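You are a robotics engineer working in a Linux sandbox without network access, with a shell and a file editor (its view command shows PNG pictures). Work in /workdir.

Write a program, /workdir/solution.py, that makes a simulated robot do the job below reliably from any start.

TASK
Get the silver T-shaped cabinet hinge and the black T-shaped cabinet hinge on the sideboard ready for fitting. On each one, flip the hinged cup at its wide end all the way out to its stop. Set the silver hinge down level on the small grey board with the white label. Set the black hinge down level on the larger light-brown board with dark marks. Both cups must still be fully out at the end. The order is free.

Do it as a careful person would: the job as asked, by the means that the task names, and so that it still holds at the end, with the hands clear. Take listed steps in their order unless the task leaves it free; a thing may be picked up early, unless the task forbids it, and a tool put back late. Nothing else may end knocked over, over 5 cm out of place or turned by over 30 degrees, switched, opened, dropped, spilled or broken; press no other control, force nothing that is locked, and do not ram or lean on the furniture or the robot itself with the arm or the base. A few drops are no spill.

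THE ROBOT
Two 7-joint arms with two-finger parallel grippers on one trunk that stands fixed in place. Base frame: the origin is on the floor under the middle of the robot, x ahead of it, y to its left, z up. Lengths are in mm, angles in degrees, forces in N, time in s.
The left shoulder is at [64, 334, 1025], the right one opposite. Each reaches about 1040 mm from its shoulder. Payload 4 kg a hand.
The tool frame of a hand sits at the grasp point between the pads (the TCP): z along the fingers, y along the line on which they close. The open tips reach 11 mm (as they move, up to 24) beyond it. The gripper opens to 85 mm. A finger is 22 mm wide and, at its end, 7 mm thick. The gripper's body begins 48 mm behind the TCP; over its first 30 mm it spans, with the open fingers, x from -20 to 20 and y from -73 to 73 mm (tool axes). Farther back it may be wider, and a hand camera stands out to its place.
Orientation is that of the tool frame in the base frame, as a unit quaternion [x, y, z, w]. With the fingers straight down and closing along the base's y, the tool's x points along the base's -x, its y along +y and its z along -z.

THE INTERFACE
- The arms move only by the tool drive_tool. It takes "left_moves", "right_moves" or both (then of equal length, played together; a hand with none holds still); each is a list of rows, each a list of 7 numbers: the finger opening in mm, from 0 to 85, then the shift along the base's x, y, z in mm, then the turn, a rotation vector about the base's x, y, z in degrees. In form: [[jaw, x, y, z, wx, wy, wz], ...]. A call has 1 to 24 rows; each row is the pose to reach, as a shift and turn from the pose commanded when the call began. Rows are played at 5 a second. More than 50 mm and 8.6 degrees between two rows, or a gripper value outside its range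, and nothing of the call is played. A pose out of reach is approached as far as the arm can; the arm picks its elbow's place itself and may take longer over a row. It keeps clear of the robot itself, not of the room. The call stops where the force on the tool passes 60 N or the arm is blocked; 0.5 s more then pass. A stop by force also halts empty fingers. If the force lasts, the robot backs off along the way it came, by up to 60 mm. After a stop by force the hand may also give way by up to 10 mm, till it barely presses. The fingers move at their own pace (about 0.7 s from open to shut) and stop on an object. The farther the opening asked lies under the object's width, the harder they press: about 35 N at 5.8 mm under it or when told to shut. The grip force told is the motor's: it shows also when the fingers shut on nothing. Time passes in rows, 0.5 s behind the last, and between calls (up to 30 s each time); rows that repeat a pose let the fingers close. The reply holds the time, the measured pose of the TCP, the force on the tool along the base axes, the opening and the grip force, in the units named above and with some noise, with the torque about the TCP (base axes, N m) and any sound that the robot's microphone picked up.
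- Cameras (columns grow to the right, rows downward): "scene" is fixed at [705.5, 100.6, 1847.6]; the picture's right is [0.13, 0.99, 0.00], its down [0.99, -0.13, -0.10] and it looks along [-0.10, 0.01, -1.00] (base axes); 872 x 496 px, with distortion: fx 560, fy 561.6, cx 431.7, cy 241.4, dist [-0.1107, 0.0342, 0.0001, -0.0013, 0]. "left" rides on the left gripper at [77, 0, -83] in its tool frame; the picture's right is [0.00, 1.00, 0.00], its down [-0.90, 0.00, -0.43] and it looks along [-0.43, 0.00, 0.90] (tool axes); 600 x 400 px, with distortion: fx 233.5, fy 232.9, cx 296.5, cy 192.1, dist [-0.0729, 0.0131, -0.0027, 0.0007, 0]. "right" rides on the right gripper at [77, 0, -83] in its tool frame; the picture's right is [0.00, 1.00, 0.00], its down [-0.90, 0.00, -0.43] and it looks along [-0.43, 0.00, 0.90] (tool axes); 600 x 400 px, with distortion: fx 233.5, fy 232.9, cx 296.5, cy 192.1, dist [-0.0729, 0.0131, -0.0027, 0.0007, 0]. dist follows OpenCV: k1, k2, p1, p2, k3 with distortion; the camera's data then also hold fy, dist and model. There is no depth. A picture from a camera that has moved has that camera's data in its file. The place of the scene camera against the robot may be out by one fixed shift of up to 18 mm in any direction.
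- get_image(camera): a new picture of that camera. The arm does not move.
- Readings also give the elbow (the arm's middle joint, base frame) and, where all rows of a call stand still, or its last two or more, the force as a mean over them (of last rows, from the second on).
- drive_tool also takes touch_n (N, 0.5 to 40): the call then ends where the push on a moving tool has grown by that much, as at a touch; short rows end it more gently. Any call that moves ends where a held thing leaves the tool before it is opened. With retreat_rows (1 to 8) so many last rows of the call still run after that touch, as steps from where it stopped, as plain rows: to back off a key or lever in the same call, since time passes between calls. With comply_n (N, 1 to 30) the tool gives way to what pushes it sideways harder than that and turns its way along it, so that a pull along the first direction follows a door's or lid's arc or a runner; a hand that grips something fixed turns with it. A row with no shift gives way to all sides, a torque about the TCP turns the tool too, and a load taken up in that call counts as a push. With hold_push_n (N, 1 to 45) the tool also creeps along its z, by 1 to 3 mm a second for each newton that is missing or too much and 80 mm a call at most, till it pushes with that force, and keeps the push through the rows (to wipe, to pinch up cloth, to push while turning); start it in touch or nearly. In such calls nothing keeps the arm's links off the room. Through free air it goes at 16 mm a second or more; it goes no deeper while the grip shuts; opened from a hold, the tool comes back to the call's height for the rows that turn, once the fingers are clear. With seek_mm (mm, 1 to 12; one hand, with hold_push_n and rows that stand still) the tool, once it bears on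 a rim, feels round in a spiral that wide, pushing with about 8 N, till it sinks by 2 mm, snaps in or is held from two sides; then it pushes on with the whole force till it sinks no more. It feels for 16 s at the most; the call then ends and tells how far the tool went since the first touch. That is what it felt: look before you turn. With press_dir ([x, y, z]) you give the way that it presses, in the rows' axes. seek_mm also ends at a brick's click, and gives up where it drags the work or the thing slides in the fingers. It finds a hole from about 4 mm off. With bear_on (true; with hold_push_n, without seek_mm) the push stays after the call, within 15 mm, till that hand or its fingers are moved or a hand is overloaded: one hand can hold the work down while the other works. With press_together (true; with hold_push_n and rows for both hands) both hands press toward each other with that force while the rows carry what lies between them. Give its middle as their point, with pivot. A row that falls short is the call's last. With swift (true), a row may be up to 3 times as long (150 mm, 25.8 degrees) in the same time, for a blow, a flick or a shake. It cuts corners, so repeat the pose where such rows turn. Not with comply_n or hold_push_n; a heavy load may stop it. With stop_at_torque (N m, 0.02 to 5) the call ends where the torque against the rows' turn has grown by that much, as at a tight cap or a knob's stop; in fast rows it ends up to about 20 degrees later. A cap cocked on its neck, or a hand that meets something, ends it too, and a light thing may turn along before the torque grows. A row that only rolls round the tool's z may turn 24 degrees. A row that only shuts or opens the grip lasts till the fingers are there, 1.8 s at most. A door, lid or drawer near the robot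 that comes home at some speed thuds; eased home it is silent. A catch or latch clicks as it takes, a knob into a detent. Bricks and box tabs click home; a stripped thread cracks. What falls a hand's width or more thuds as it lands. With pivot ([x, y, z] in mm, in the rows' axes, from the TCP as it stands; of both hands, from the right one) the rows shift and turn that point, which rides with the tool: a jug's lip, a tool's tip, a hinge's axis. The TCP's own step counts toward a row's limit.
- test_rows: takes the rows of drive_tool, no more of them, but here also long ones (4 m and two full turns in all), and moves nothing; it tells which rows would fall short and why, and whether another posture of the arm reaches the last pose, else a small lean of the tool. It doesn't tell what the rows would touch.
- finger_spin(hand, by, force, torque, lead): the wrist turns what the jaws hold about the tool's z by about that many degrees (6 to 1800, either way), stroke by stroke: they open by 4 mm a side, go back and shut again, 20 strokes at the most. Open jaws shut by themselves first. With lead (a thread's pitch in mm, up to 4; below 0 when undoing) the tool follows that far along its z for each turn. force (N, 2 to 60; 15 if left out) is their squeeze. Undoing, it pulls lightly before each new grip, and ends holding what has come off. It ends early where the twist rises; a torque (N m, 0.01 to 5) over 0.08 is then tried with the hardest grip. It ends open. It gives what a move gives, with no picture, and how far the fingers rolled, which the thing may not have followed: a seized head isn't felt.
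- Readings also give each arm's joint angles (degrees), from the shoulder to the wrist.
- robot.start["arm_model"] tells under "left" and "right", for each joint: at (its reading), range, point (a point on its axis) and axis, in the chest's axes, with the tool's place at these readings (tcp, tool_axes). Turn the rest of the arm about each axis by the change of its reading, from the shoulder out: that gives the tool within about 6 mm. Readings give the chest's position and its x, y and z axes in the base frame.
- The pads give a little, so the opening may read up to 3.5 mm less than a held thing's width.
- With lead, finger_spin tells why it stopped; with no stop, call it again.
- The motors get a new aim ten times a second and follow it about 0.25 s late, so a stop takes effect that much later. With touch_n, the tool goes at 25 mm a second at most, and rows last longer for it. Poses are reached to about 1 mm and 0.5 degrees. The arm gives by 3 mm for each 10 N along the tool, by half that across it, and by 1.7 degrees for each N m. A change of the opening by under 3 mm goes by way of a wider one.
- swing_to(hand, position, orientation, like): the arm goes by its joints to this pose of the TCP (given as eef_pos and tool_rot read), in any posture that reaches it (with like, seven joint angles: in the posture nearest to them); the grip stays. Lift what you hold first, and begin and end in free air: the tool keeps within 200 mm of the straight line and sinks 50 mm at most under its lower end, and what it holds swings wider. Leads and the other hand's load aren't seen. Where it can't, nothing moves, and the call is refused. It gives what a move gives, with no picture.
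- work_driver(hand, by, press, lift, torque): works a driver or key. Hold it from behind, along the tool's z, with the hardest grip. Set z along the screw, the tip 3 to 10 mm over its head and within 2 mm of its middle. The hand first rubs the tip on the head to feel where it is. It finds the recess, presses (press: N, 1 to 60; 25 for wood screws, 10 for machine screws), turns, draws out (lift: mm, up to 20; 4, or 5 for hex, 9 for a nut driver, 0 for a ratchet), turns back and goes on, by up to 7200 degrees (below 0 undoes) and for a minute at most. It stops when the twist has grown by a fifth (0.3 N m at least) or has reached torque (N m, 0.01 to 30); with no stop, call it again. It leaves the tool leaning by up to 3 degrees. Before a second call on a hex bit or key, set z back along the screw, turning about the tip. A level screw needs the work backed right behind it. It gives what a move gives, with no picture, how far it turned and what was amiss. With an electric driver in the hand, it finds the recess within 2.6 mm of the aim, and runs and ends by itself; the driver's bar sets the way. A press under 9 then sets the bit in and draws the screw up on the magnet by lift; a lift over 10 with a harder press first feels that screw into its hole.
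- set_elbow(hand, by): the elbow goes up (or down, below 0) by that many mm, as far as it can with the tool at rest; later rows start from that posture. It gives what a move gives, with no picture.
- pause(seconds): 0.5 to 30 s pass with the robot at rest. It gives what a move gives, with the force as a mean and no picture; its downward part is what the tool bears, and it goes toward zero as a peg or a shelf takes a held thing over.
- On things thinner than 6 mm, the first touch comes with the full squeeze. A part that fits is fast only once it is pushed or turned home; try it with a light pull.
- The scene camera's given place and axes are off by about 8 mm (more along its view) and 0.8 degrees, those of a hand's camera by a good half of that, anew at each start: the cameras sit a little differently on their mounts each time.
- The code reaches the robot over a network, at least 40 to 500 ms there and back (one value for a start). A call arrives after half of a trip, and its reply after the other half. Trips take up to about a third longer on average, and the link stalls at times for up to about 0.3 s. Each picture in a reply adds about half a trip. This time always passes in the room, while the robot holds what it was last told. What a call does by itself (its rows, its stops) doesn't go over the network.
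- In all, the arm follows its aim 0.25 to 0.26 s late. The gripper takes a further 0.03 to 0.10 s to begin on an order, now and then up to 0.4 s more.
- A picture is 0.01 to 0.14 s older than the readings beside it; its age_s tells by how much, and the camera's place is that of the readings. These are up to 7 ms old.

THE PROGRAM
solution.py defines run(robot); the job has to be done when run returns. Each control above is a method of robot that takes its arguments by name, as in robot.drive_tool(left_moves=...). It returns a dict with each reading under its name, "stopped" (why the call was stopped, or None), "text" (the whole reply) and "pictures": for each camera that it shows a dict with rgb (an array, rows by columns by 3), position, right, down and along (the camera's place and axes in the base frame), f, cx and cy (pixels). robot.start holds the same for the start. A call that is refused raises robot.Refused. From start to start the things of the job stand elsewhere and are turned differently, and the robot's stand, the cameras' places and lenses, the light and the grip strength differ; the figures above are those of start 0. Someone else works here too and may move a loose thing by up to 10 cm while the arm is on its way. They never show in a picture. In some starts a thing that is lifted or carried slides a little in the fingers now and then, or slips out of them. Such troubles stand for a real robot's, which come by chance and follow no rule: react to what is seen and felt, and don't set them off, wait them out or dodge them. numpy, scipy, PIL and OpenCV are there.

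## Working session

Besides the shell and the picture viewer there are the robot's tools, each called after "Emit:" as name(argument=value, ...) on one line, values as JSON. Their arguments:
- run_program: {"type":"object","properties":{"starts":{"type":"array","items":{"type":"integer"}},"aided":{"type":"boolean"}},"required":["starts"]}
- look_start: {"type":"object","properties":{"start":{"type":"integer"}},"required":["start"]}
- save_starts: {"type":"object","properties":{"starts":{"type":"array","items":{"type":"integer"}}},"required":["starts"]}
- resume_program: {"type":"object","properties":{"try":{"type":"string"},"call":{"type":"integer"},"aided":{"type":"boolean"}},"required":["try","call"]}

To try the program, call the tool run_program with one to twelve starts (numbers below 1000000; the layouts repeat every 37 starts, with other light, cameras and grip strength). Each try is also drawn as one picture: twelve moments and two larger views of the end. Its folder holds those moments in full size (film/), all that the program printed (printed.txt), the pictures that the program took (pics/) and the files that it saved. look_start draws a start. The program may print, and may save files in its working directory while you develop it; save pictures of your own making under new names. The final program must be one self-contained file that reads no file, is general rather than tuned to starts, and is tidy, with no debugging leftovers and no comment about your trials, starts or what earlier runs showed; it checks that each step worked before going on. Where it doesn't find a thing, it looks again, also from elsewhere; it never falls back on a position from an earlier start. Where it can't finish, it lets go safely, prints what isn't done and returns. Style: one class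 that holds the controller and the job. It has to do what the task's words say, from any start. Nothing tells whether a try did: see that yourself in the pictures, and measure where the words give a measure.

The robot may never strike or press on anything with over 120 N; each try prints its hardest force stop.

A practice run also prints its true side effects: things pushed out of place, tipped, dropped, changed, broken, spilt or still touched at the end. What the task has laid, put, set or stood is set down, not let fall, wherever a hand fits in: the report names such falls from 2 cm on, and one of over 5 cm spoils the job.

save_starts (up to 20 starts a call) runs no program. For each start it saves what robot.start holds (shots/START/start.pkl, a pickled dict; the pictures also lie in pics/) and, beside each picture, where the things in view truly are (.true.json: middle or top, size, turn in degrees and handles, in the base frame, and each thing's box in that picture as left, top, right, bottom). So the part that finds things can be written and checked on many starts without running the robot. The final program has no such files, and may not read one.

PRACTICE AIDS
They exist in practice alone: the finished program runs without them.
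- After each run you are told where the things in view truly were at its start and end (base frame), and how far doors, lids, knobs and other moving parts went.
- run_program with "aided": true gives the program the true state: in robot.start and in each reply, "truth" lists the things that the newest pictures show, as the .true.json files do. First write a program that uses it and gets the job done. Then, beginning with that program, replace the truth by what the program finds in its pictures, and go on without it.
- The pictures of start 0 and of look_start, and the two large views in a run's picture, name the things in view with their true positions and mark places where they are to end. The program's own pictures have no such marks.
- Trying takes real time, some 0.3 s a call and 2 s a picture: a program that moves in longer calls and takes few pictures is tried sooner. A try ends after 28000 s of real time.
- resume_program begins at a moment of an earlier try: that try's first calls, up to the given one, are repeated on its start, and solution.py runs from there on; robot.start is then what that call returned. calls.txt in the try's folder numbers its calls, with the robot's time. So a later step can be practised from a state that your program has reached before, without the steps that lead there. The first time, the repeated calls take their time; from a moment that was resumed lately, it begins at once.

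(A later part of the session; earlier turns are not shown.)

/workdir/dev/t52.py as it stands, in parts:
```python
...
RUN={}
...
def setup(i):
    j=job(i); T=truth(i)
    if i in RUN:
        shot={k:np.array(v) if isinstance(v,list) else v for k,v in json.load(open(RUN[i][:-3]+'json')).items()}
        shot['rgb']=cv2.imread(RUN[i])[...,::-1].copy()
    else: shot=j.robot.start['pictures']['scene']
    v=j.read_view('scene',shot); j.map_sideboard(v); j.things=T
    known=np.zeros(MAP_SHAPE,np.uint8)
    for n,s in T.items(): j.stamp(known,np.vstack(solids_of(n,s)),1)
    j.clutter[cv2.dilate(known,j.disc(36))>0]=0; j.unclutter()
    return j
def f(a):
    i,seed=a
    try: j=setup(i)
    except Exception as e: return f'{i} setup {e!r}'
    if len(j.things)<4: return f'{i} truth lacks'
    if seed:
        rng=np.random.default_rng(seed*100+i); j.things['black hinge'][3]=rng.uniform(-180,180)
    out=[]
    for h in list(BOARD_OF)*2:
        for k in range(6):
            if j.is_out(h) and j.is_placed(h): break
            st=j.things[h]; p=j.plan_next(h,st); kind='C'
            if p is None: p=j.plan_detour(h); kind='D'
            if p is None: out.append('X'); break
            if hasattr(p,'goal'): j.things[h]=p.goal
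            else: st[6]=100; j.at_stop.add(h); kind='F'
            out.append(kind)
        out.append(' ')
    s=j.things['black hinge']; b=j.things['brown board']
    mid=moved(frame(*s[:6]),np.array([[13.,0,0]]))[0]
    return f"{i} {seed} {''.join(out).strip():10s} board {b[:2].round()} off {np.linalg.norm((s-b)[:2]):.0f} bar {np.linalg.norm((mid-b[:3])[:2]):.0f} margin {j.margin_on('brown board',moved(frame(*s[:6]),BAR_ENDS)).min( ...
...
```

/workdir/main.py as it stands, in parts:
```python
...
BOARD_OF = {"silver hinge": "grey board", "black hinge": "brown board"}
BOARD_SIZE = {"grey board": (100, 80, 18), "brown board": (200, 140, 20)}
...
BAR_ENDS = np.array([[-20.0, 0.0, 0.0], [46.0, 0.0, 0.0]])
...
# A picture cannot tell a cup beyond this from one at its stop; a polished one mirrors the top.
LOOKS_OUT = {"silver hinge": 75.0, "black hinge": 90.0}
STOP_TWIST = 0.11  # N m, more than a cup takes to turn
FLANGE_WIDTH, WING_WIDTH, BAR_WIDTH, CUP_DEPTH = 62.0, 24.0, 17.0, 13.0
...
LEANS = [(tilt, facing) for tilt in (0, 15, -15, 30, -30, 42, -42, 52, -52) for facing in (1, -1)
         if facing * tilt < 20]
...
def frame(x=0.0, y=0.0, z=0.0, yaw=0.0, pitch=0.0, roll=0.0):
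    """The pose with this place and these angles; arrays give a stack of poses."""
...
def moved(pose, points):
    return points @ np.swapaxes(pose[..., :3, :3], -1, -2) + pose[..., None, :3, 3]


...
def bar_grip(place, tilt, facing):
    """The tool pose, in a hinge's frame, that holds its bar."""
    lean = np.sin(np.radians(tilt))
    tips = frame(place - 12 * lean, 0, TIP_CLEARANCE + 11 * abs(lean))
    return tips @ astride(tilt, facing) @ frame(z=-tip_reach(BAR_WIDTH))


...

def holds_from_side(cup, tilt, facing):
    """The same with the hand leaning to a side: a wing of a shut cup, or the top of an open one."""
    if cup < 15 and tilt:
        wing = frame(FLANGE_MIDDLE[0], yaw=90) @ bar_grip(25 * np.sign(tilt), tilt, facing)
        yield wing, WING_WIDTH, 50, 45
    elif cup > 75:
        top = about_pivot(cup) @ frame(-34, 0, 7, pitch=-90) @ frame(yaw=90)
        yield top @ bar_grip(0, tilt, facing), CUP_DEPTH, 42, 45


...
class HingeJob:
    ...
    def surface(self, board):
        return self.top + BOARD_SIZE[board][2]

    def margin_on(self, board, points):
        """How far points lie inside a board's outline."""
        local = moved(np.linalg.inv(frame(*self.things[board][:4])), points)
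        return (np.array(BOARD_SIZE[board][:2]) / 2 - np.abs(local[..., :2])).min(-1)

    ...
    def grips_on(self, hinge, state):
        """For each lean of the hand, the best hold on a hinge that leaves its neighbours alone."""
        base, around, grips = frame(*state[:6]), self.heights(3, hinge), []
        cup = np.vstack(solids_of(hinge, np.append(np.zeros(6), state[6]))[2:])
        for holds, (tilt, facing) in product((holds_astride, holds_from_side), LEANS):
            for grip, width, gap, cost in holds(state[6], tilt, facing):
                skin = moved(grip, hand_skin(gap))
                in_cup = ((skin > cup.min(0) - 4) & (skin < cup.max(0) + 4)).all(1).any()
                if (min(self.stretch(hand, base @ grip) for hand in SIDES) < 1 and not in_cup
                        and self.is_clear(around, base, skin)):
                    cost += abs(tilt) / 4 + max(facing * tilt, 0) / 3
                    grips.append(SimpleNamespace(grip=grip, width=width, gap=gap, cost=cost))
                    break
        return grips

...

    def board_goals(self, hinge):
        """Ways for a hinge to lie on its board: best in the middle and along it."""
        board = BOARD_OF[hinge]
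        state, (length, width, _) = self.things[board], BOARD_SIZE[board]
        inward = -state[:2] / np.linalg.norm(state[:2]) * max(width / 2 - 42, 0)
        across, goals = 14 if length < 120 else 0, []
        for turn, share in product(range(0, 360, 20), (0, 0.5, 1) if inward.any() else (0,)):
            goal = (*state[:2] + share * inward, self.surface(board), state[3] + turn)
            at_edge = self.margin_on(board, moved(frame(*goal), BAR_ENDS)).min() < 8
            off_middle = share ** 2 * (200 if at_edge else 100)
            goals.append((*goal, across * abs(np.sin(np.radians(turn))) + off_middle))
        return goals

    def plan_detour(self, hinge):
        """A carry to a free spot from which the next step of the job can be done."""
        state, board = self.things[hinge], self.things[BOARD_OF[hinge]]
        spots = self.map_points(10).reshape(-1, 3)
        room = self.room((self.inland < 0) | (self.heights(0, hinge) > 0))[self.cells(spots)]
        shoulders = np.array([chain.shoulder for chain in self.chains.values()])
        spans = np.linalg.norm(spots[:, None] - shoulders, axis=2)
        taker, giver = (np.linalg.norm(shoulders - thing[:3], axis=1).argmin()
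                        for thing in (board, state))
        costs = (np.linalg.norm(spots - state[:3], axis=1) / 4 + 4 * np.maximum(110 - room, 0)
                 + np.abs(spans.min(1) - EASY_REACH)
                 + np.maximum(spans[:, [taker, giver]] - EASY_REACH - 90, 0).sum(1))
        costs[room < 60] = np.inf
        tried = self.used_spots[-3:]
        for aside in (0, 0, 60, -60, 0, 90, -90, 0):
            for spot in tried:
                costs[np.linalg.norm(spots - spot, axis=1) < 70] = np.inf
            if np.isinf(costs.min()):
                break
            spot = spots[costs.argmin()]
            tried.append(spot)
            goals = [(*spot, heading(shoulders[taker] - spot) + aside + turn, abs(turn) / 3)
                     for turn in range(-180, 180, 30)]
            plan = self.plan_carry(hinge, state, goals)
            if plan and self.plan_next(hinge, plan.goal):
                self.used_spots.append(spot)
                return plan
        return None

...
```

```bash
cd /workdir; python3 - <<'EOF'
s=open('main.py').read()
s=s.replace('''LOOKS_OUT = {"silver hinge": 75.0, "black hinge": 90.0}''','''LOOKS_OUT = {"silver hinge": 75.0, "black hinge": 82.0}''')
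s=s.replace('''def holds_from_side(cup, tilt, facing):
    """The same with the hand leaning to a side''','''def holds_at_tail(cup, tilt, facing):
    """The same at the end of the bar, where a leaning hand can set a hinge down farther away."""
    if tilt > 40:
        yield bar_grip(34, tilt, facing), BAR_WIDTH, 42, 30


def holds_from_side(cup, tilt, facing):
    """The same with the hand leaning to a side''')
s=s.replace("product((holds_astride, holds_from_side), LEANS)","product((holds_astride, holds_at_tail, holds_from_side), LEANS)")
s=s.replace('''"""For each lean of the hand, the best hold on a hinge that leaves its neighbours alone."""''','''"""For each kind of hold and lean of the hand, the best that leaves neighbours alone."""''')
open('main.py','w').write(s)
t=open('dev/t52.py').read()
t=t.replace("if i in RUN:","if i%37 in RUN:").replace("RUN[i]","RUN[i%37]").replace("out.append(kind)\n","out.append(kind+('' if kind=='F' or h[0]=='s' else '[%.0f w%.0f]'%(p.way.cost,p.way.width)))\n")
open('dev/t52.py','w').write(t)
EOF
awk 'length>100' main.py; export OMP_NUM_THREADS=1 OPENBLAS_NUM_THREADS=1; time L="[218,33,212,21,29]" python3 -m dev.t52 0 1 2 3 4
```

```text
        for holds, (tilt, facing) in product((holds_astride, holds_at_tail, holds_from_side), LEANS):
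218 0 FC FD[0 w17]C[43 w17] board [1005.  102.] off 0 bar 13 margin 25 reflip False
33 0 FC FD[0 w17]C[43 w17] board [1005.  102.] off 0 bar 13 margin 25 reflip False
212 0 FC FD[0 w17]C[43 w17] board [994.   5.] off 14 bar 27 margin 29 reflip False
21 0 DFC FC[13 w17] board [ 978. -135.] off 0 bar 13 margin 54 reflip False
29 0 DFC D[13 w17]FC[13 w17] board [954.  96.] off 0 bar 13 margin 40 reflip False
218 1 FC FC[43 w17] board [1005.  102.] off 14 bar 26 margin 13 reflip False
33 1 FC FC[13 w17] board [1005.  102.] off 14 bar 26 margin 13 reflip False
212 1 FC FD[0 w17]C[43 w17] board [994.   5.] off 14 bar 27 margin 29 reflip False
21 1 DFC FC[48 w62] board [ 978. -135.] off 0 bar 13 margin 54 reflip False
29 1 DFC D[8 w17]FC[13 w17] board [954.  96.] off 0 bar 13 margin 40 reflip False
218 2 FC FC[48 w62] board [1005.  102.] off 14 bar 6 margin 36 reflip False
33 2 FC FD[0 w17]C[43 w17] board [1005.  102.] off 0 bar 13 margin 25 reflip False
212 2 FC FD[0 w17]C[43 w17] board [994.   5.] off 14 bar 27 margin 29 reflip False
21 2 DFC FC[48 w62] board [ 978. -135.] off 0 bar 13 margin 54 reflip False
29 2 DFC D[10 w17]FC[58 w13] board [954.  96.] off 0 bar 13 margin 40 reflip False
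218 3 FC FD[0 w17]C[43 w17] board [1005.  102.] off 0 bar 13 margin 25 reflip False
33 3 FC FC[13 w17] board [1005.  102.] off 14 bar 26 margin 13 reflip False
212 3 FC FC[43 w17] board [994.   5.] off 28 bar 40 margin 2 reflip False
21 3 DFC FC[48 w62] board [ 978. -135.] off 0 bar 13 margin 54 reflip False
29 3 DFC D[10 w17]FC[58 w13] board [954.  96.] off 0 bar 13 margin 40 reflip False
218 4 FC FD[0 w17]C[43 w17] board [1005.  102.] off 0 bar 13 margin 25 reflip False
33 4 FC FC[48 w62] board [1005.  102.] off 14 bar 6 margin 36 reflip False
212 4 FC FC[43 w17] board [994.   5.] off 28 bar 40 margin 2 reflip False
21 4 DFC FC[13 w17] board [ 978. -135.] off 0 bar 13 margin 54 reflip False
29 4 DFC FC[58 w13] board [954.  96.] off 0 bar 13 margin 40 reflip False
real	1m38.753s
user	3m7.885s
sys	0m2.630s
```

```bash
cd /workdir; python3 - <<'EOF'
s=open('main.py').read()
old=s[s.index('    def board_goals(self, hinge):'):s.index('    def plan_detour(self, hinge):')]
new='''    def board_goals(self, hinge):
        """Ways for a hinge to lie on its board: best in the middle and along it."""
        board = BOARD_OF[hinge]
        state, (length, width, _) = self.things[board], BOARD_SIZE[board]
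        inward = -state[:2] / np.linalg.norm(state[:2]) * max(width / 2 - 42, 0)
        across, goals = 14 if length < 120 else 0, []
        for turn, share in product(range(0, 360, 20), (0, 0.5, 1) if inward.any() else (0,)):
            goal = (*state[:2] + share * inward, self.surface(board), state[3] + turn)
            if not share or self.margin_on(board, moved(frame(*goal), BAR_ENDS)).min() > 8:
                goals.append((*goal, across * abs(np.sin(np.radians(turn))) + 100 * share ** 2))
        return goals

'''
s=s.replace(old,new)
s=s.replace('''        for holds, (tilt, facing) in product((holds_astride, holds_at_tail, holds_from_side), LEANS):
''','''        kinds = holds_astride, holds_at_tail, holds_from_side
        for holds, (tilt, facing) in product(kinds, LEANS):
''')
open('main.py','w').write(s)
EOF
awk 'length>100' main.py; export OMP_NUM_THREADS=1 OPENBLAS_NUM_THREADS=1; L="[218,33,212,27]" python3 -m dev.t52 0 1 2 3 4 5 6; python3 -m dev.t52 0
```

```text
218 0 FC FD[0 w17]C[43 w17] board [1005.  102.] off 0 bar 13 margin 25 reflip False
33 0 FC FD[0 w17]C[43 w17] board [1005.  102.] off 0 bar 13 margin 25 reflip False
212 0 FC FD[0 w17]C[43 w17] board [994.   5.] off 14 bar 27 margin 29 reflip False
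27 0 FC FC[48 w62] board [994.   5.] off 28 bar 17 margin 28 reflip False
218 1 FC FC[43 w17] board [1005.  102.] off 14 bar 26 margin 13 reflip False
33 1 FC FC[13 w17] board [1005.  102.] off 14 bar 26 margin 13 reflip False
212 1 FC FD[0 w17]C[43 w17] board [994.   5.] off 14 bar 27 margin 29 reflip False
27 1 FC FD[0 w17]C[43 w17] board [994.   5.] off 28 bar 41 margin 18 reflip False
218 2 FC FC[48 w62] board [1005.  102.] off 14 bar 6 margin 36 reflip False
33 2 FC FD[0 w17]C[43 w17] board [1005.  102.] off 0 bar 13 margin 25 reflip False
212 2 FC FD[0 w17]C[43 w17] board [994.   5.] off 14 bar 27 margin 29 reflip False
27 2 FC FC[48 w62] board [994.   5.] off 28 bar 17 margin 28 reflip False
218 3 FC FD[0 w17]C[43 w17] board [1005.  102.] off 0 bar 13 margin 25 reflip False
33 3 FC FC[13 w17] board [1005.  102.] off 14 bar 26 margin 13 reflip False
212 3 FC FD[0 w17]C[43 w17] board [994.   5.] off 14 bar 27 margin 29 reflip False
27 3 FC FC[48 w62] board [994.   5.] off 28 bar 17 margin 28 reflip False
218 4 FC FD[0 w17]C[43 w17] board [1005.  102.] off 0 bar 13 margin 25 reflip False
33 4 FC FC[48 w62] board [1005.  102.] off 14 bar 6 margin 36 reflip False
212 4 FC FD[0 w17]C[43 w17] board [994.   5.] off 14 bar 27 margin 29 reflip False
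27 4 FC FD[0 w17]C[43 w17] board [994.   5.] off 28 bar 41 margin 18 reflip False
218 5 FC FC[43 w17] board [1005.  102.] off 14 bar 26 margin 13 reflip False
33 5 FC FD[0 w17]C[43 w17] board [1005.  102.] off 0 bar 13 margin 25 reflip False
212 5 FC FC[48 w62] board [994.   5.] off 28 bar 16 margin 35 reflip False
27 5 FC FC[48 w62] board [994.   5.] off 28 bar 17 margin 28 reflip False
218 6 FC FD[0 w17]C[43 w17] board [1005.  102.] off 0 bar 13 margin 25 reflip False
33 6 FC FD[0 w17]C[43 w17] board [1005.  102.] off 0 bar 13 margin 25 reflip False
212 6 FC FD[0 w17]C[43 w17] board [994.   5.] off 14 bar 27 margin 29 reflip False
27 6 FC FD[0 w17]C[43 w17] board [994.   5.] off 28 bar 41 margin 18 reflip False
0 0 FC D[8 w17]FC[8 w17] board [785. 295.] off 0 bar 13 margin 54 reflip False
1 0 FC FC[10 w17] board [ 847. -190.] off 0 bar 13 margin 54 reflip False
2 0 DFC D[4 w17]FC[4 w17] board [710. 192.] off 0 bar 13 margin 54 reflip True
3 0 DFC FC[13 w17] board [ 912. -155.] off 0 bar 13 margin 40 reflip False
4 0 DFC FC[4 w17] board [750. 228.] off 0 bar 13 margin 25 reflip False
5 0 DFC FC[10 w17] board [ 928. -223.] off 0 bar 13 margin 54 reflip False
6 0 FC D[8 w17]FC[8 w17] board [ 836. -123.] off 0 bar 13 margin 25 reflip False
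7 0 FC D[8 w17]FC[8 w17] board [ 789. -118.] off 0 bar 13 margin 54 reflip False
8 0 FC FC[13 w17] board [882.  42.] off 0 bar 13 margin 30 reflip False
9 0 FC D[8 w17]FC[8 w17] board [792. 117.] off 0 bar 13 margin 30 reflip False
10 0 FC FC[8 w17] board [664. 736.] off 0 bar 13 margin 30 reflip True
11 0 DFC FC[4 w17] board [693. 212.] off 0 bar 13 margin 40 reflip True
12 0 FC D[0 w17]FC[10 w17] board [ 888. -112.] off 0 bar 13 margin 25 reflip False
13 0 FC FC[10 w17] board [845. -73.] off 0 bar 13 margin 25 reflip False
14 0 FC FC[10 w17] board [793. 145.] off 0 bar 13 margin 25 reflip False
15 0 DFC FC[8 w17] board [659.  30.] off 0 bar 13 margin 54 reflip True
16 0 FC D[0 w17]FC[8 w17] board [ 822. -334.] off 0 bar 13 margin 40 reflip False
17 0 FC D[0 w17]FC[8 w17] board [ 779. -107.] off 0 bar 13 margin 30 reflip False
18 0 DFC D[52 w24]FC[58 w13] board [ 940. -118.] off 0 bar 13 margin 30 reflip False
19 0 FC FC[10 w17] board [837.  74.] off 0 bar 13 margin 54 reflip False
20 0 DFC FC[48 w62] board [941.  58.] off 0 bar 13 margin 30 reflip False
21 0 DFC FC[13 w17] board [ 978. -135.] off 0 bar 13 margin 54 reflip False
22 0 DFC FC[14 w17] board [886. -88.] off 0 bar 13 margin 25 reflip False
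23 0 FC FC[14 w17] board [ 870. -157.] off 0 bar 13 margin 40 reflip False
24 0 FC D[0 w17]FC[8 w17] board [808. 255.] off 0 bar 13 margin 25 reflip False
25 0 DFC D[0 w17]FC[8 w17] board [ 843. -120.] off 0 bar 13 margin 40 reflip False
26 0 FC FC[48 w62] board [917. 222.] off 0 bar 13 margin 54 reflip False
27 0 FC FC[48 w62] board [994.   5.] off 28 bar 17 margin 28 reflip False
28 0 FC FC[8 w17] board [776. 161.] off 0 bar 13 margin 25 reflip True
29 0 DFC D[13 w17]FC[13 w17] board [954.  96.] off 0 bar 13 margin 40 reflip False
30 0 FC FC[58 w13] board [936. -38.] off 0 bar 13 margin 30 reflip False
31 0 FC FC[13 w17] board [887. -22.] off 0 bar 13 margin 25 reflip False
32 0 FC FC[48 w62] board [907. -33.] off 0 bar 13 margin 30 reflip False
33 0 FC FD[0 w17]C[43 w17] board [1005.  102.] off 0 bar 13 margin 25 reflip False
34 0 FC FC[10 w17] board [856.  16.] off 0 bar 13 margin 54 reflip False
35 0 DFC FC[13 w17] board [879. 114.] off 0 bar 13 margin 54 reflip False
36 0 FC D[8 w17]FC[13 w17] board [879. -49.] off 0 bar 13 margin 25 reflip False
```

```bash
cd /workdir; cp main.py dev/main_v10.py; cp main.py solution.py; python3 -m py_compile solution.py
```

```text
(no output)
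```

Emit:
run_program(starts=[255,292,329,249,286,323,252,240])

```text
start 255: the program ran to its end; ended at 314 s after 149 calls; force stops 0; side effects: none; picture: runs/032_start255/film.png
truly, at the start (base frame, mm): cup hinge cup middle [551.0, -54.0, 927.0], turned to -0.0 degrees (shut 0.0, open 100.0); cup hinge middle [544.0, -107.0, 927.0], turned -97.0 degrees; board coupon middle [796.0, -125.0, 929.0], turned 162.0 degrees; cup hinge cup middle [678.0, -237.0, 927.0], turned to -0.0 degrees (shut 0.0, open 100.0); cup hinge middle [632.0, -263.0, 927.0], turned -150.0 degrees; rough beech front middle [1005.0, 102.0, 930.0], turned 60.0 degrees
truly, at the end (base frame, mm): cup hinge cup middle [831.0, -135.0, 962.0], turned to 100.0 degrees (shut 0.0, open 100.0); cup hinge middle [784.0, -120.0, 945.0], turned 162.0 degrees; board coupon middle [796.0, -125.0, 929.0], turned 162.0 degrees; cup hinge cup middle [1044.0, 88.0, 964.0], turned to 100.0 degrees (shut 0.0, open 100.0); cup hinge middle [998.0, 105.0, 947.0], turned 159.0 degrees; rough beech front middle [1005.0, 102.0, 930.0], turned 60.0 degrees
truly, parts that move: cup hinge cup turns from 0 (shut) to 100 (open) degrees: -0 at the start, -0 to 100 on the way, 100 at the end; cup hinge cup turns from 0 (shut) to 100 (open) degrees: -0 at the start, -0 to -0 on the way, 0 at the end; left case latch turns from 0 (shut) to 100 (open) degrees: 100 at the start, 100 to 100 on the way, 100 at the end; cup hinge cup turns from 0 (shut) to 100 (open) degrees: 36.8 at the start, 36.8 to 36.8 on the way, 36.8 at the end; cup hinge cup turns from 0 (shut) to 100 (open) degrees: 36.8 at the start, 36.8 to 36.8 on the way, 36.8 at the end; cup hinge cup turns from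 0 (shut) to 100 (open) degrees: 74.2 at the start, 74.2 to 74.2 on the way, 74.2 at the end; cup hinge cup turns from 0 (shut) to 100 (open) degrees: 74.3 at the start, 74.3 to 74.3 on the way, 74.3 at the end; cup hinge cup turns from 0 (shut) to 100 (open) degrees: 74.5 at the start, 74.5 to 74.5 on the way, 74.5 at the end

start 292: the program ran to its end; ended at 343 s after 163 calls; force stops 0; side effects: none; picture: runs/032_start292/film.png
truly, at the start (base frame, mm): cup hinge cup middle [551.0, -54.0, 927.0], turned to -0.0 degrees (shut 0.0, open 100.0); cup hinge middle [544.0, -107.0, 927.0], turned -97.0 degrees; board coupon middle [796.0, -125.0, 929.0], turned 162.0 degrees; cup hinge cup middle [678.0, -237.0, 927.0], turned to -0.0 degrees (shut 0.0, open 100.0); cup hinge middle [632.0, -263.0, 927.0], turned -150.0 degrees; rough beech front middle [1005.0, 102.0, 930.0], turned 60.0 degrees
truly, at the end (base frame, mm): cup hinge cup middle [761.0, -112.0, 962.0], turned to 100.0 degrees (shut 0.0, open 100.0); cup hinge middle [808.0, -128.0, 945.0], turned -18.0 degrees; board coupon middle [796.0, -125.0, 929.0], turned 162.0 degrees; cup hinge cup middle [1039.0, 90.0, 964.0], turned to 100.0 degrees (shut 0.0, open 100.0); cup hinge middle [992.0, 106.0, 947.0], turned 161.0 degrees; rough beech front middle [1005.0, 102.0, 930.0], turned 60.0 degrees
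truly, parts that move: cup hinge cup turns from 0 (shut) to 100 (open) degrees: -0 at the start, -0 to -0 on the way, -0 at the end; cup hinge cup turns from 0 (shut) to 100 (open) degrees: -0 at the start, -0 to -0 on the way, -0 at the end; left case latch turns from 0 (shut) to 100 (open) degrees: 100 at the start, 100 to 100 on the way, 100 at the end; cup hinge cup turns from 0 (shut) to 100 (open) degrees: -0 at the start, -0 to -0 on the way, -0 at the end; cup hinge cup turns from 0 (shut) to 100 (open) degrees: -0 at the start, -0 to 69.2 on the way, 69.2 at the end; cup hinge cup turns from 0 (shut) to 100 (open) degrees: 32.5 at the start, 32.5 to 32.6 on the way, 32.6 at the end; cup hinge cup turns from 0 (shut) to 100 (open) degrees: 32.6 at the start, 32.6 to 32.6 on the way, 32.6 at the end; cup hinge cup turns from 0 (shut) to 100 (open) degrees: 69.2 at the start, 69.2 to 69.2 on the way, 69.2 at the end

start 329: the program ran to its end; ended at 363 s after 159 calls; force stops 0; side effects: none; picture: runs/032_start329/film.png
truly, at the start (base frame, mm): cup hinge cup middle [551.0, -54.0, 927.0], turned to -0.0 degrees (shut 0.0, open 100.0); cup hinge middle [544.0, -107.0, 927.0], turned -97.0 degrees; board coupon middle [796.0, -125.0, 929.0], turned 162.0 degrees; cup hinge cup middle [678.0, -237.0, 927.0], turned to -0.0 degrees (shut 0.0, open 100.0); cup hinge middle [632.0, -263.0, 927.0], turned -150.0 degrees; rough beech front middle [1005.0, 102.0, 930.0], turned 60.0 degrees; left case latch middle [637.0, -547.0, 934.0], turned to 100.0 degrees (shut 0.0, open 100.0)
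truly, at the end (base frame, mm): cup hinge cup middle [829.0, -135.0, 962.0], turned to 100.0 degrees (shut 0.0, open 100.0); cup hinge middle [782.0, -119.0, 945.0], turned 161.0 degrees; board coupon middle [796.0, -125.0, 929.0], turned 162.0 degrees; cup hinge cup middle [1039.0, 89.0, 964.0], turned to 100.0 degrees (shut 0.0, open 100.0); cup hinge middle [992.0, 106.0, 947.0], turned 159.0 degrees; rough beech front middle [1005.0, 102.0, 930.0], turned 60.0 degrees
truly, parts that move: cup hinge cup turns from 0 (shut) to 100 (open) degrees: -0 at the start, -0 to -0 on the way, -0 at the end; cup hinge cup turns from 0 (shut) to 100 (open) degrees: -0 at the start, -0 to -0 on the way, -0 at the end; left case latch turns from 0 (shut) to 100 (open) degrees: 100 at the start, 100 to 100 on the way, 100 at the end; cup hinge cup turns from 0 (shut) to 100 (open) degrees: 0 at the start, 0 to 0 on the way, 0 at the end; cup hinge cup turns from 0 (shut) to 100 (open) degrees: 36.1 at the start, 36.1 to 36.1 on the way, 36.1 at the end; cup hinge cup turns from 0 (shut) to 100 (open) degrees: 36.1 at the start, 36.1 to 36.1 on the way, 36.1 at the end; cup hinge cup turns from 0 (shut) to 100 (open) degrees: 36 at the start, 36 to 36 on the way, 36 at the end; cup hinge cup turns from 0 (shut) to 100 (open) degrees: 71.2 at the start, 71.2 to 71.2 on the way, 71.2 at the end

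start 249: the program ran to its end; ended at 295 s after 135 calls; force stops 0; side effects: none; picture: runs/032_start249/film.png
truly, at the start (base frame, mm): cup hinge cup middle [686.0, 162.0, 927.0], turned to -0.0 degrees (shut 0.0, open 100.0); cup hinge middle [688.0, 109.0, 927.0], turned -88.0 degrees; board coupon middle [704.0, -63.0, 929.0], turned 140.0 degrees; cup hinge cup middle [540.0, -147.0, 927.0], turned to -0.0 degrees (shut 0.0, open 100.0); cup hinge middle [588.0, -169.0, 927.0], turned -25.0 degrees; rough beech front middle [994.0, 5.0, 930.0], turned -53.0 degrees
truly, at the end (base frame, mm): cup hinge cup middle [675.0, -37.0, 962.0], turned to 100.0 degrees (shut 0.0, open 100.0); cup hinge middle [713.0, -69.0, 945.0], turned -41.0 degrees; board coupon middle [704.0, -63.0, 929.0], turned 140.0 degrees; cup hinge cup middle [937.0, -11.0, 964.0], turned to 100.0 degrees (shut 0.0, open 100.0); cup hinge middle [981.0, 10.0, 947.0], turned 26.0 degrees; rough beech front middle [994.0, 5.0, 930.0], turned -53.0 degrees
truly, parts that move: cup hinge cup turns from 0 (shut) to 100 (open) degrees: -0 at the start, -0 to -0 on the way, -0 at the end; cup hinge cup turns from 0 (shut) to 100 (open) degrees: -0 at the start, -0 to -0 on the way, -0 at the end; left case latch turns from 0 (shut) to 100 (open) degrees: 100 at the start, 100 to 100 on the way, 100 at the end; cup hinge cup turns from 0 (shut) to 100 (open) degrees: -0 at the start, -0 to -0 on the way, -0 at the end; cup hinge cup turns from 0 (shut) to 100 (open) degrees: 35.1 at the start, 35.1 to 35.1 on the way, 35.1 at the end; cup hinge cup turns from 0 (shut) to 100 (open) degrees: 35.2 at the start, 35.2 to 73.4 on the way, 73.4 at the end; cup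 hinge cup turns from 0 (shut) to 100 (open) degrees: 73.4 at the start, 73.4 to 73.4 on the way, 73.4 at the end; cup hinge cup turns from 0 (shut) to 100 (open) degrees: 73.4 at the start, 73.4 to 73.4 on the way, 73.4 at the end

start 286: the program ran to its end; ended at 283 s after 135 calls; force stops 0; side effects: none; picture: runs/032_start286/film.png
truly, at the start (base frame, mm): cup hinge cup middle [686.0, 162.0, 927.0], turned to -0.0 degrees (shut 0.0, open 100.0); cup hinge middle [688.0, 109.0, 927.0], turned -88.0 degrees; board coupon middle [704.0, -63.0, 929.0], turned 140.0 degrees; cup hinge cup middle [540.0, -147.0, 927.0], turned to -0.0 degrees (shut 0.0, open 100.0); cup hinge middle [588.0, -169.0, 927.0], turned -25.0 degrees; rough beech front middle [994.0, 5.0, 930.0], turned -53.0 degrees; left case latch middle [637.0, -497.0, 934.0], turned to 100.0 degrees (shut 0.0, open 100.0)
truly, at the end (base frame, mm): cup hinge cup middle [674.0, -39.0, 962.0], turned to 100.0 degrees (shut 0.0, open 100.0); cup hinge middle [712.0, -71.0, 945.0], turned -40.0 degrees; board coupon middle [704.0, -63.0, 929.0], turned 140.0 degrees; cup hinge cup middle [934.0, -10.0, 964.0], turned to 99.9 degrees (shut 0.0, open 100.0); cup hinge middle [978.0, 12.0, 947.0], turned 27.0 degrees; rough beech front middle [994.0, 5.0, 930.0], turned -53.0 degrees
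truly, parts that move: cup hinge cup turns from 0 (shut) to 100 (open) degrees: -0 at the start, -0 to -0 on the way, -0 at the end; cup hinge cup turns from 0 (shut) to 100 (open) degrees: -0 at the start, -0 to -0 on the way, 0 at the end; left case latch turns from 0 (shut) to 100 (open) degrees: 100 at the start, 100 to 100 on the way, 100 at the end; cup hinge cup turns from 0 (shut) to 100 (open) degrees: 0 at the start, 0 to 0 on the way, 0 at the end; cup hinge cup turns from 0 (shut) to 100 (open) degrees: 32.4 at the start, 32.4 to 32.4 on the way, 32.4 at the end; cup hinge cup turns from 0 (shut) to 100 (open) degrees: 32.4 at the start, 32.4 to 32.4 on the way, 32.4 at the end; cup hinge cup turns from 0 (shut) to 100 (open) degrees: 69.4 at the start, 69.4 to 69.4 on the way, 69.4 at the end; cup hinge cup turns from 0 (shut) to 100 (open) degrees: 69.5 at the start, 69.5 to 69.5 on the way, 69.5 at the end

start 323: the program ran to its end; ended at 357 s after 177 calls; force stops 0; side effects: none; picture: runs/032_start323/film.png
truly, at the start (base frame, mm): cup hinge cup middle [686.0, 162.0, 927.0], turned to -0.0 degrees (shut 0.0, open 100.0); cup hinge middle [688.0, 109.0, 927.0], turned -88.0 degrees; board coupon middle [704.0, -63.0, 929.0], turned 140.0 degrees; cup hinge cup middle [540.0, -147.0, 927.0], turned to -0.0 degrees (shut 0.0, open 100.0); cup hinge middle [588.0, -169.0, 927.0], turned -25.0 degrees; rough beech front middle [994.0, 5.0, 930.0], turned -53.0 degrees
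truly, at the end (base frame, mm): cup hinge cup middle [673.0, -37.0, 962.0], turned to 100.0 degrees (shut 0.0, open 100.0); cup hinge middle [710.0, -69.0, 945.0], turned -40.0 degrees; board coupon middle [704.0, -63.0, 929.0], turned 140.0 degrees; cup hinge cup middle [936.0, -12.0, 964.0], turned to 100.0 degrees (shut 0.0, open 100.0); cup hinge middle [980.0, 11.0, 947.0], turned 28.0 degrees; rough beech front middle [994.0, 5.0, 930.0], turned -53.0 degrees
truly, parts that move: cup hinge cup turns from 0 (shut) to 100 (open) degrees: -0 at the start, -0 to -0 on the way, -0 at the end; cup hinge cup turns from 0 (shut) to 100 (open) degrees: -0 at the start, -0 to -0 on the way, -0 at the end; left case latch turns from 0 (shut) to 100 (open) degrees: 100 at the start, 100 to 100 on the way, 100 at the end; cup hinge cup turns from 0 (shut) to 100 (open) degrees: 0 at the start, 0 to 0 on the way, -0 at the end; cup hinge cup turns from 0 (shut) to 100 (open) degrees: 0.2 at the start, 0.2 to 0.2 on the way, 0.2 at the end; cup hinge cup turns from 0 (shut) to 100 (open) degrees: 0.2 at the start, 0.2 to 0.2 on the way, 0.2 at the end; cup hinge cup turns from 0 (shut) to 100 (open) degrees: 36.3 at the start, 36.3 to 36.3 on the way, 36.3 at the end; cup hinge cup turns from 0 (shut) to 100 (open) degrees: 36.3 at the start, 36.3 to 36.3 on the way, 36.3 at the end
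The left hand missed its grip.
The black hinge slipped out of the fingers.

start 252: the program ran to its end; ended at 275 s after 141 calls; force stops 0; side effects: none; picture: runs/032_start252/film.png
truly, at the start (base frame, mm): cup hinge cup middle [541.0, -38.0, 927.0], turned to -0.0 degrees (shut 0.0, open 100.0); cup hinge middle [532.0, -90.0, 927.0], turned -100.0 degrees; board coupon middle [674.0, -34.0, 929.0], turned 67.0 degrees; cup hinge cup middle [626.0, -399.0, 927.0], turned to -0.0 degrees (shut 0.0, open 100.0); cup hinge middle [597.0, -444.0, 927.0], turned -123.0 degrees; rough beech front middle [936.0, -38.0, 930.0], turned -123.0 degrees; left case latch middle [587.0, -547.0, 934.0], turned to 100.0 degrees (shut 0.0, open 100.0)
truly, at the end (base frame, mm): cup hinge cup middle [689.0, 1.0, 962.0], turned to 100.0 degrees (shut 0.0, open 100.0); cup hinge middle [670.0, -45.0, 945.0], turned -113.0 degrees; board coupon middle [674.0, -34.0, 929.0], turned 67.0 degrees; cup hinge cup middle [956.0, -26.0, 964.0], turned to 100.0 degrees (shut 0.0, open 100.0); cup hinge middle [908.0, -40.0, 947.0], turned -164.0 degrees; rough beech front middle [936.0, -38.0, 930.0], turned -123.0 degrees
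truly, parts that move: cup hinge cup turns from 0 (shut) to 100 (open) degrees: -0 at the start, -0 to 70.8 on the way, 70.8 at the end; cup hinge cup turns from 0 (shut) to 100 (open) degrees: -0 at the start, -0 to -0 on the way, -0 at the end; left case latch turns from 0 (shut) to 100 (open) degrees: 100 at the start, 100 to 100 on the way, 100 at the end; right case latch turns from 0 (shut) to 100 (open) degrees: 100 at the start, 100 to 100 on the way, 100 at the end; cup hinge cup turns from 0 (shut) to 100 (open) degrees: 0 at the start, 0 to 0 on the way, 0 at the end; cup hinge cup turns from 0 (shut) to 100 (open) degrees: 33.6 at the start, 33.6 to 33.7 on the way, 33.7 at the end; cup hinge cup turns from 0 (shut) to 100 (open) degrees: 33.7 at the start, 33.7 to 33.7 on the way, 33.7 at the end; cup hinge cup turns from 0 (shut) to 100 (open) degrees: 70.8 at the start, 70.8 to 70.8 on the way, 70.8 at the end

start 240: the program ran to its end; ended at 344 s after 157 calls; force stops 0; side effects: none; picture: runs/032_start240/film.png
truly, at the start (base frame, mm): cup hinge cup middle [537.0, 309.0, 927.0], turned to -0.0 degrees (shut 0.0, open 100.0); cup hinge middle [560.0, 261.0, 927.0], turned -64.0 degrees; board coupon middle [905.0, 93.0, 929.0], turned 179.0 degrees; cup hinge cup middle [731.0, -25.0, 927.0], turned to -0.0 degrees (shut 0.0, open 100.0); cup hinge middle [767.0, -63.0, 927.0], turned -47.0 degrees; rough beech front middle [940.0, -118.0, 930.0], turned -136.0 degrees
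truly, at the end (base frame, mm): cup hinge cup middle [869.0, 93.0, 962.0], turned to 99.9 degrees (shut 0.0, open 100.0); cup hinge middle [918.0, 91.0, 945.0], turned -2.0 degrees; board coupon middle [905.0, 93.0, 929.0], turned 179.0 degrees; cup hinge cup middle [972.0, -103.0, 964.0], turned to 100.0 degrees (shut 0.0, open 100.0); cup hinge middle [927.0, -123.0, 947.0], turned -156.0 degrees; rough beech front middle [940.0, -118.0, 930.0], turned -136.0 degrees
truly, parts that move: cup hinge cup turns from 0 (shut) to 100 (open) degrees: -0 at the start, -0 to -0 on the way, -0 at the end; cup hinge cup turns from 0 (shut) to 100 (open) degrees: -0 at the start, -0 to -0 on the way, -0 at the end; cup hinge cup turns from 0 (shut) to 100 (open) degrees: 0 at the start, 0 to 0 on the way, 0 at the end; cup hinge cup turns from 0 (shut) to 100 (open) degrees: 37 at the start, 37 to 37.1 on the way, 37.1 at the end; cup hinge cup turns from 0 (shut) to 100 (open) degrees: 37 at the start, 37 to 37 on the way, 37 at the end; cup hinge cup turns from 0 (shut) to 100 (open) degrees: 74 at the start, 74 to 74 on the way, 74 at the end; cup hinge cup turns from 0 (shut) to 100 (open) degrees: 74 at the start, 74 to 74 on the way, 74 at the end; cup hinge cup turns from 0 (shut) to 100 (open) degrees: 74 at the start, 74 to 100 on the way, 100 at the end
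```

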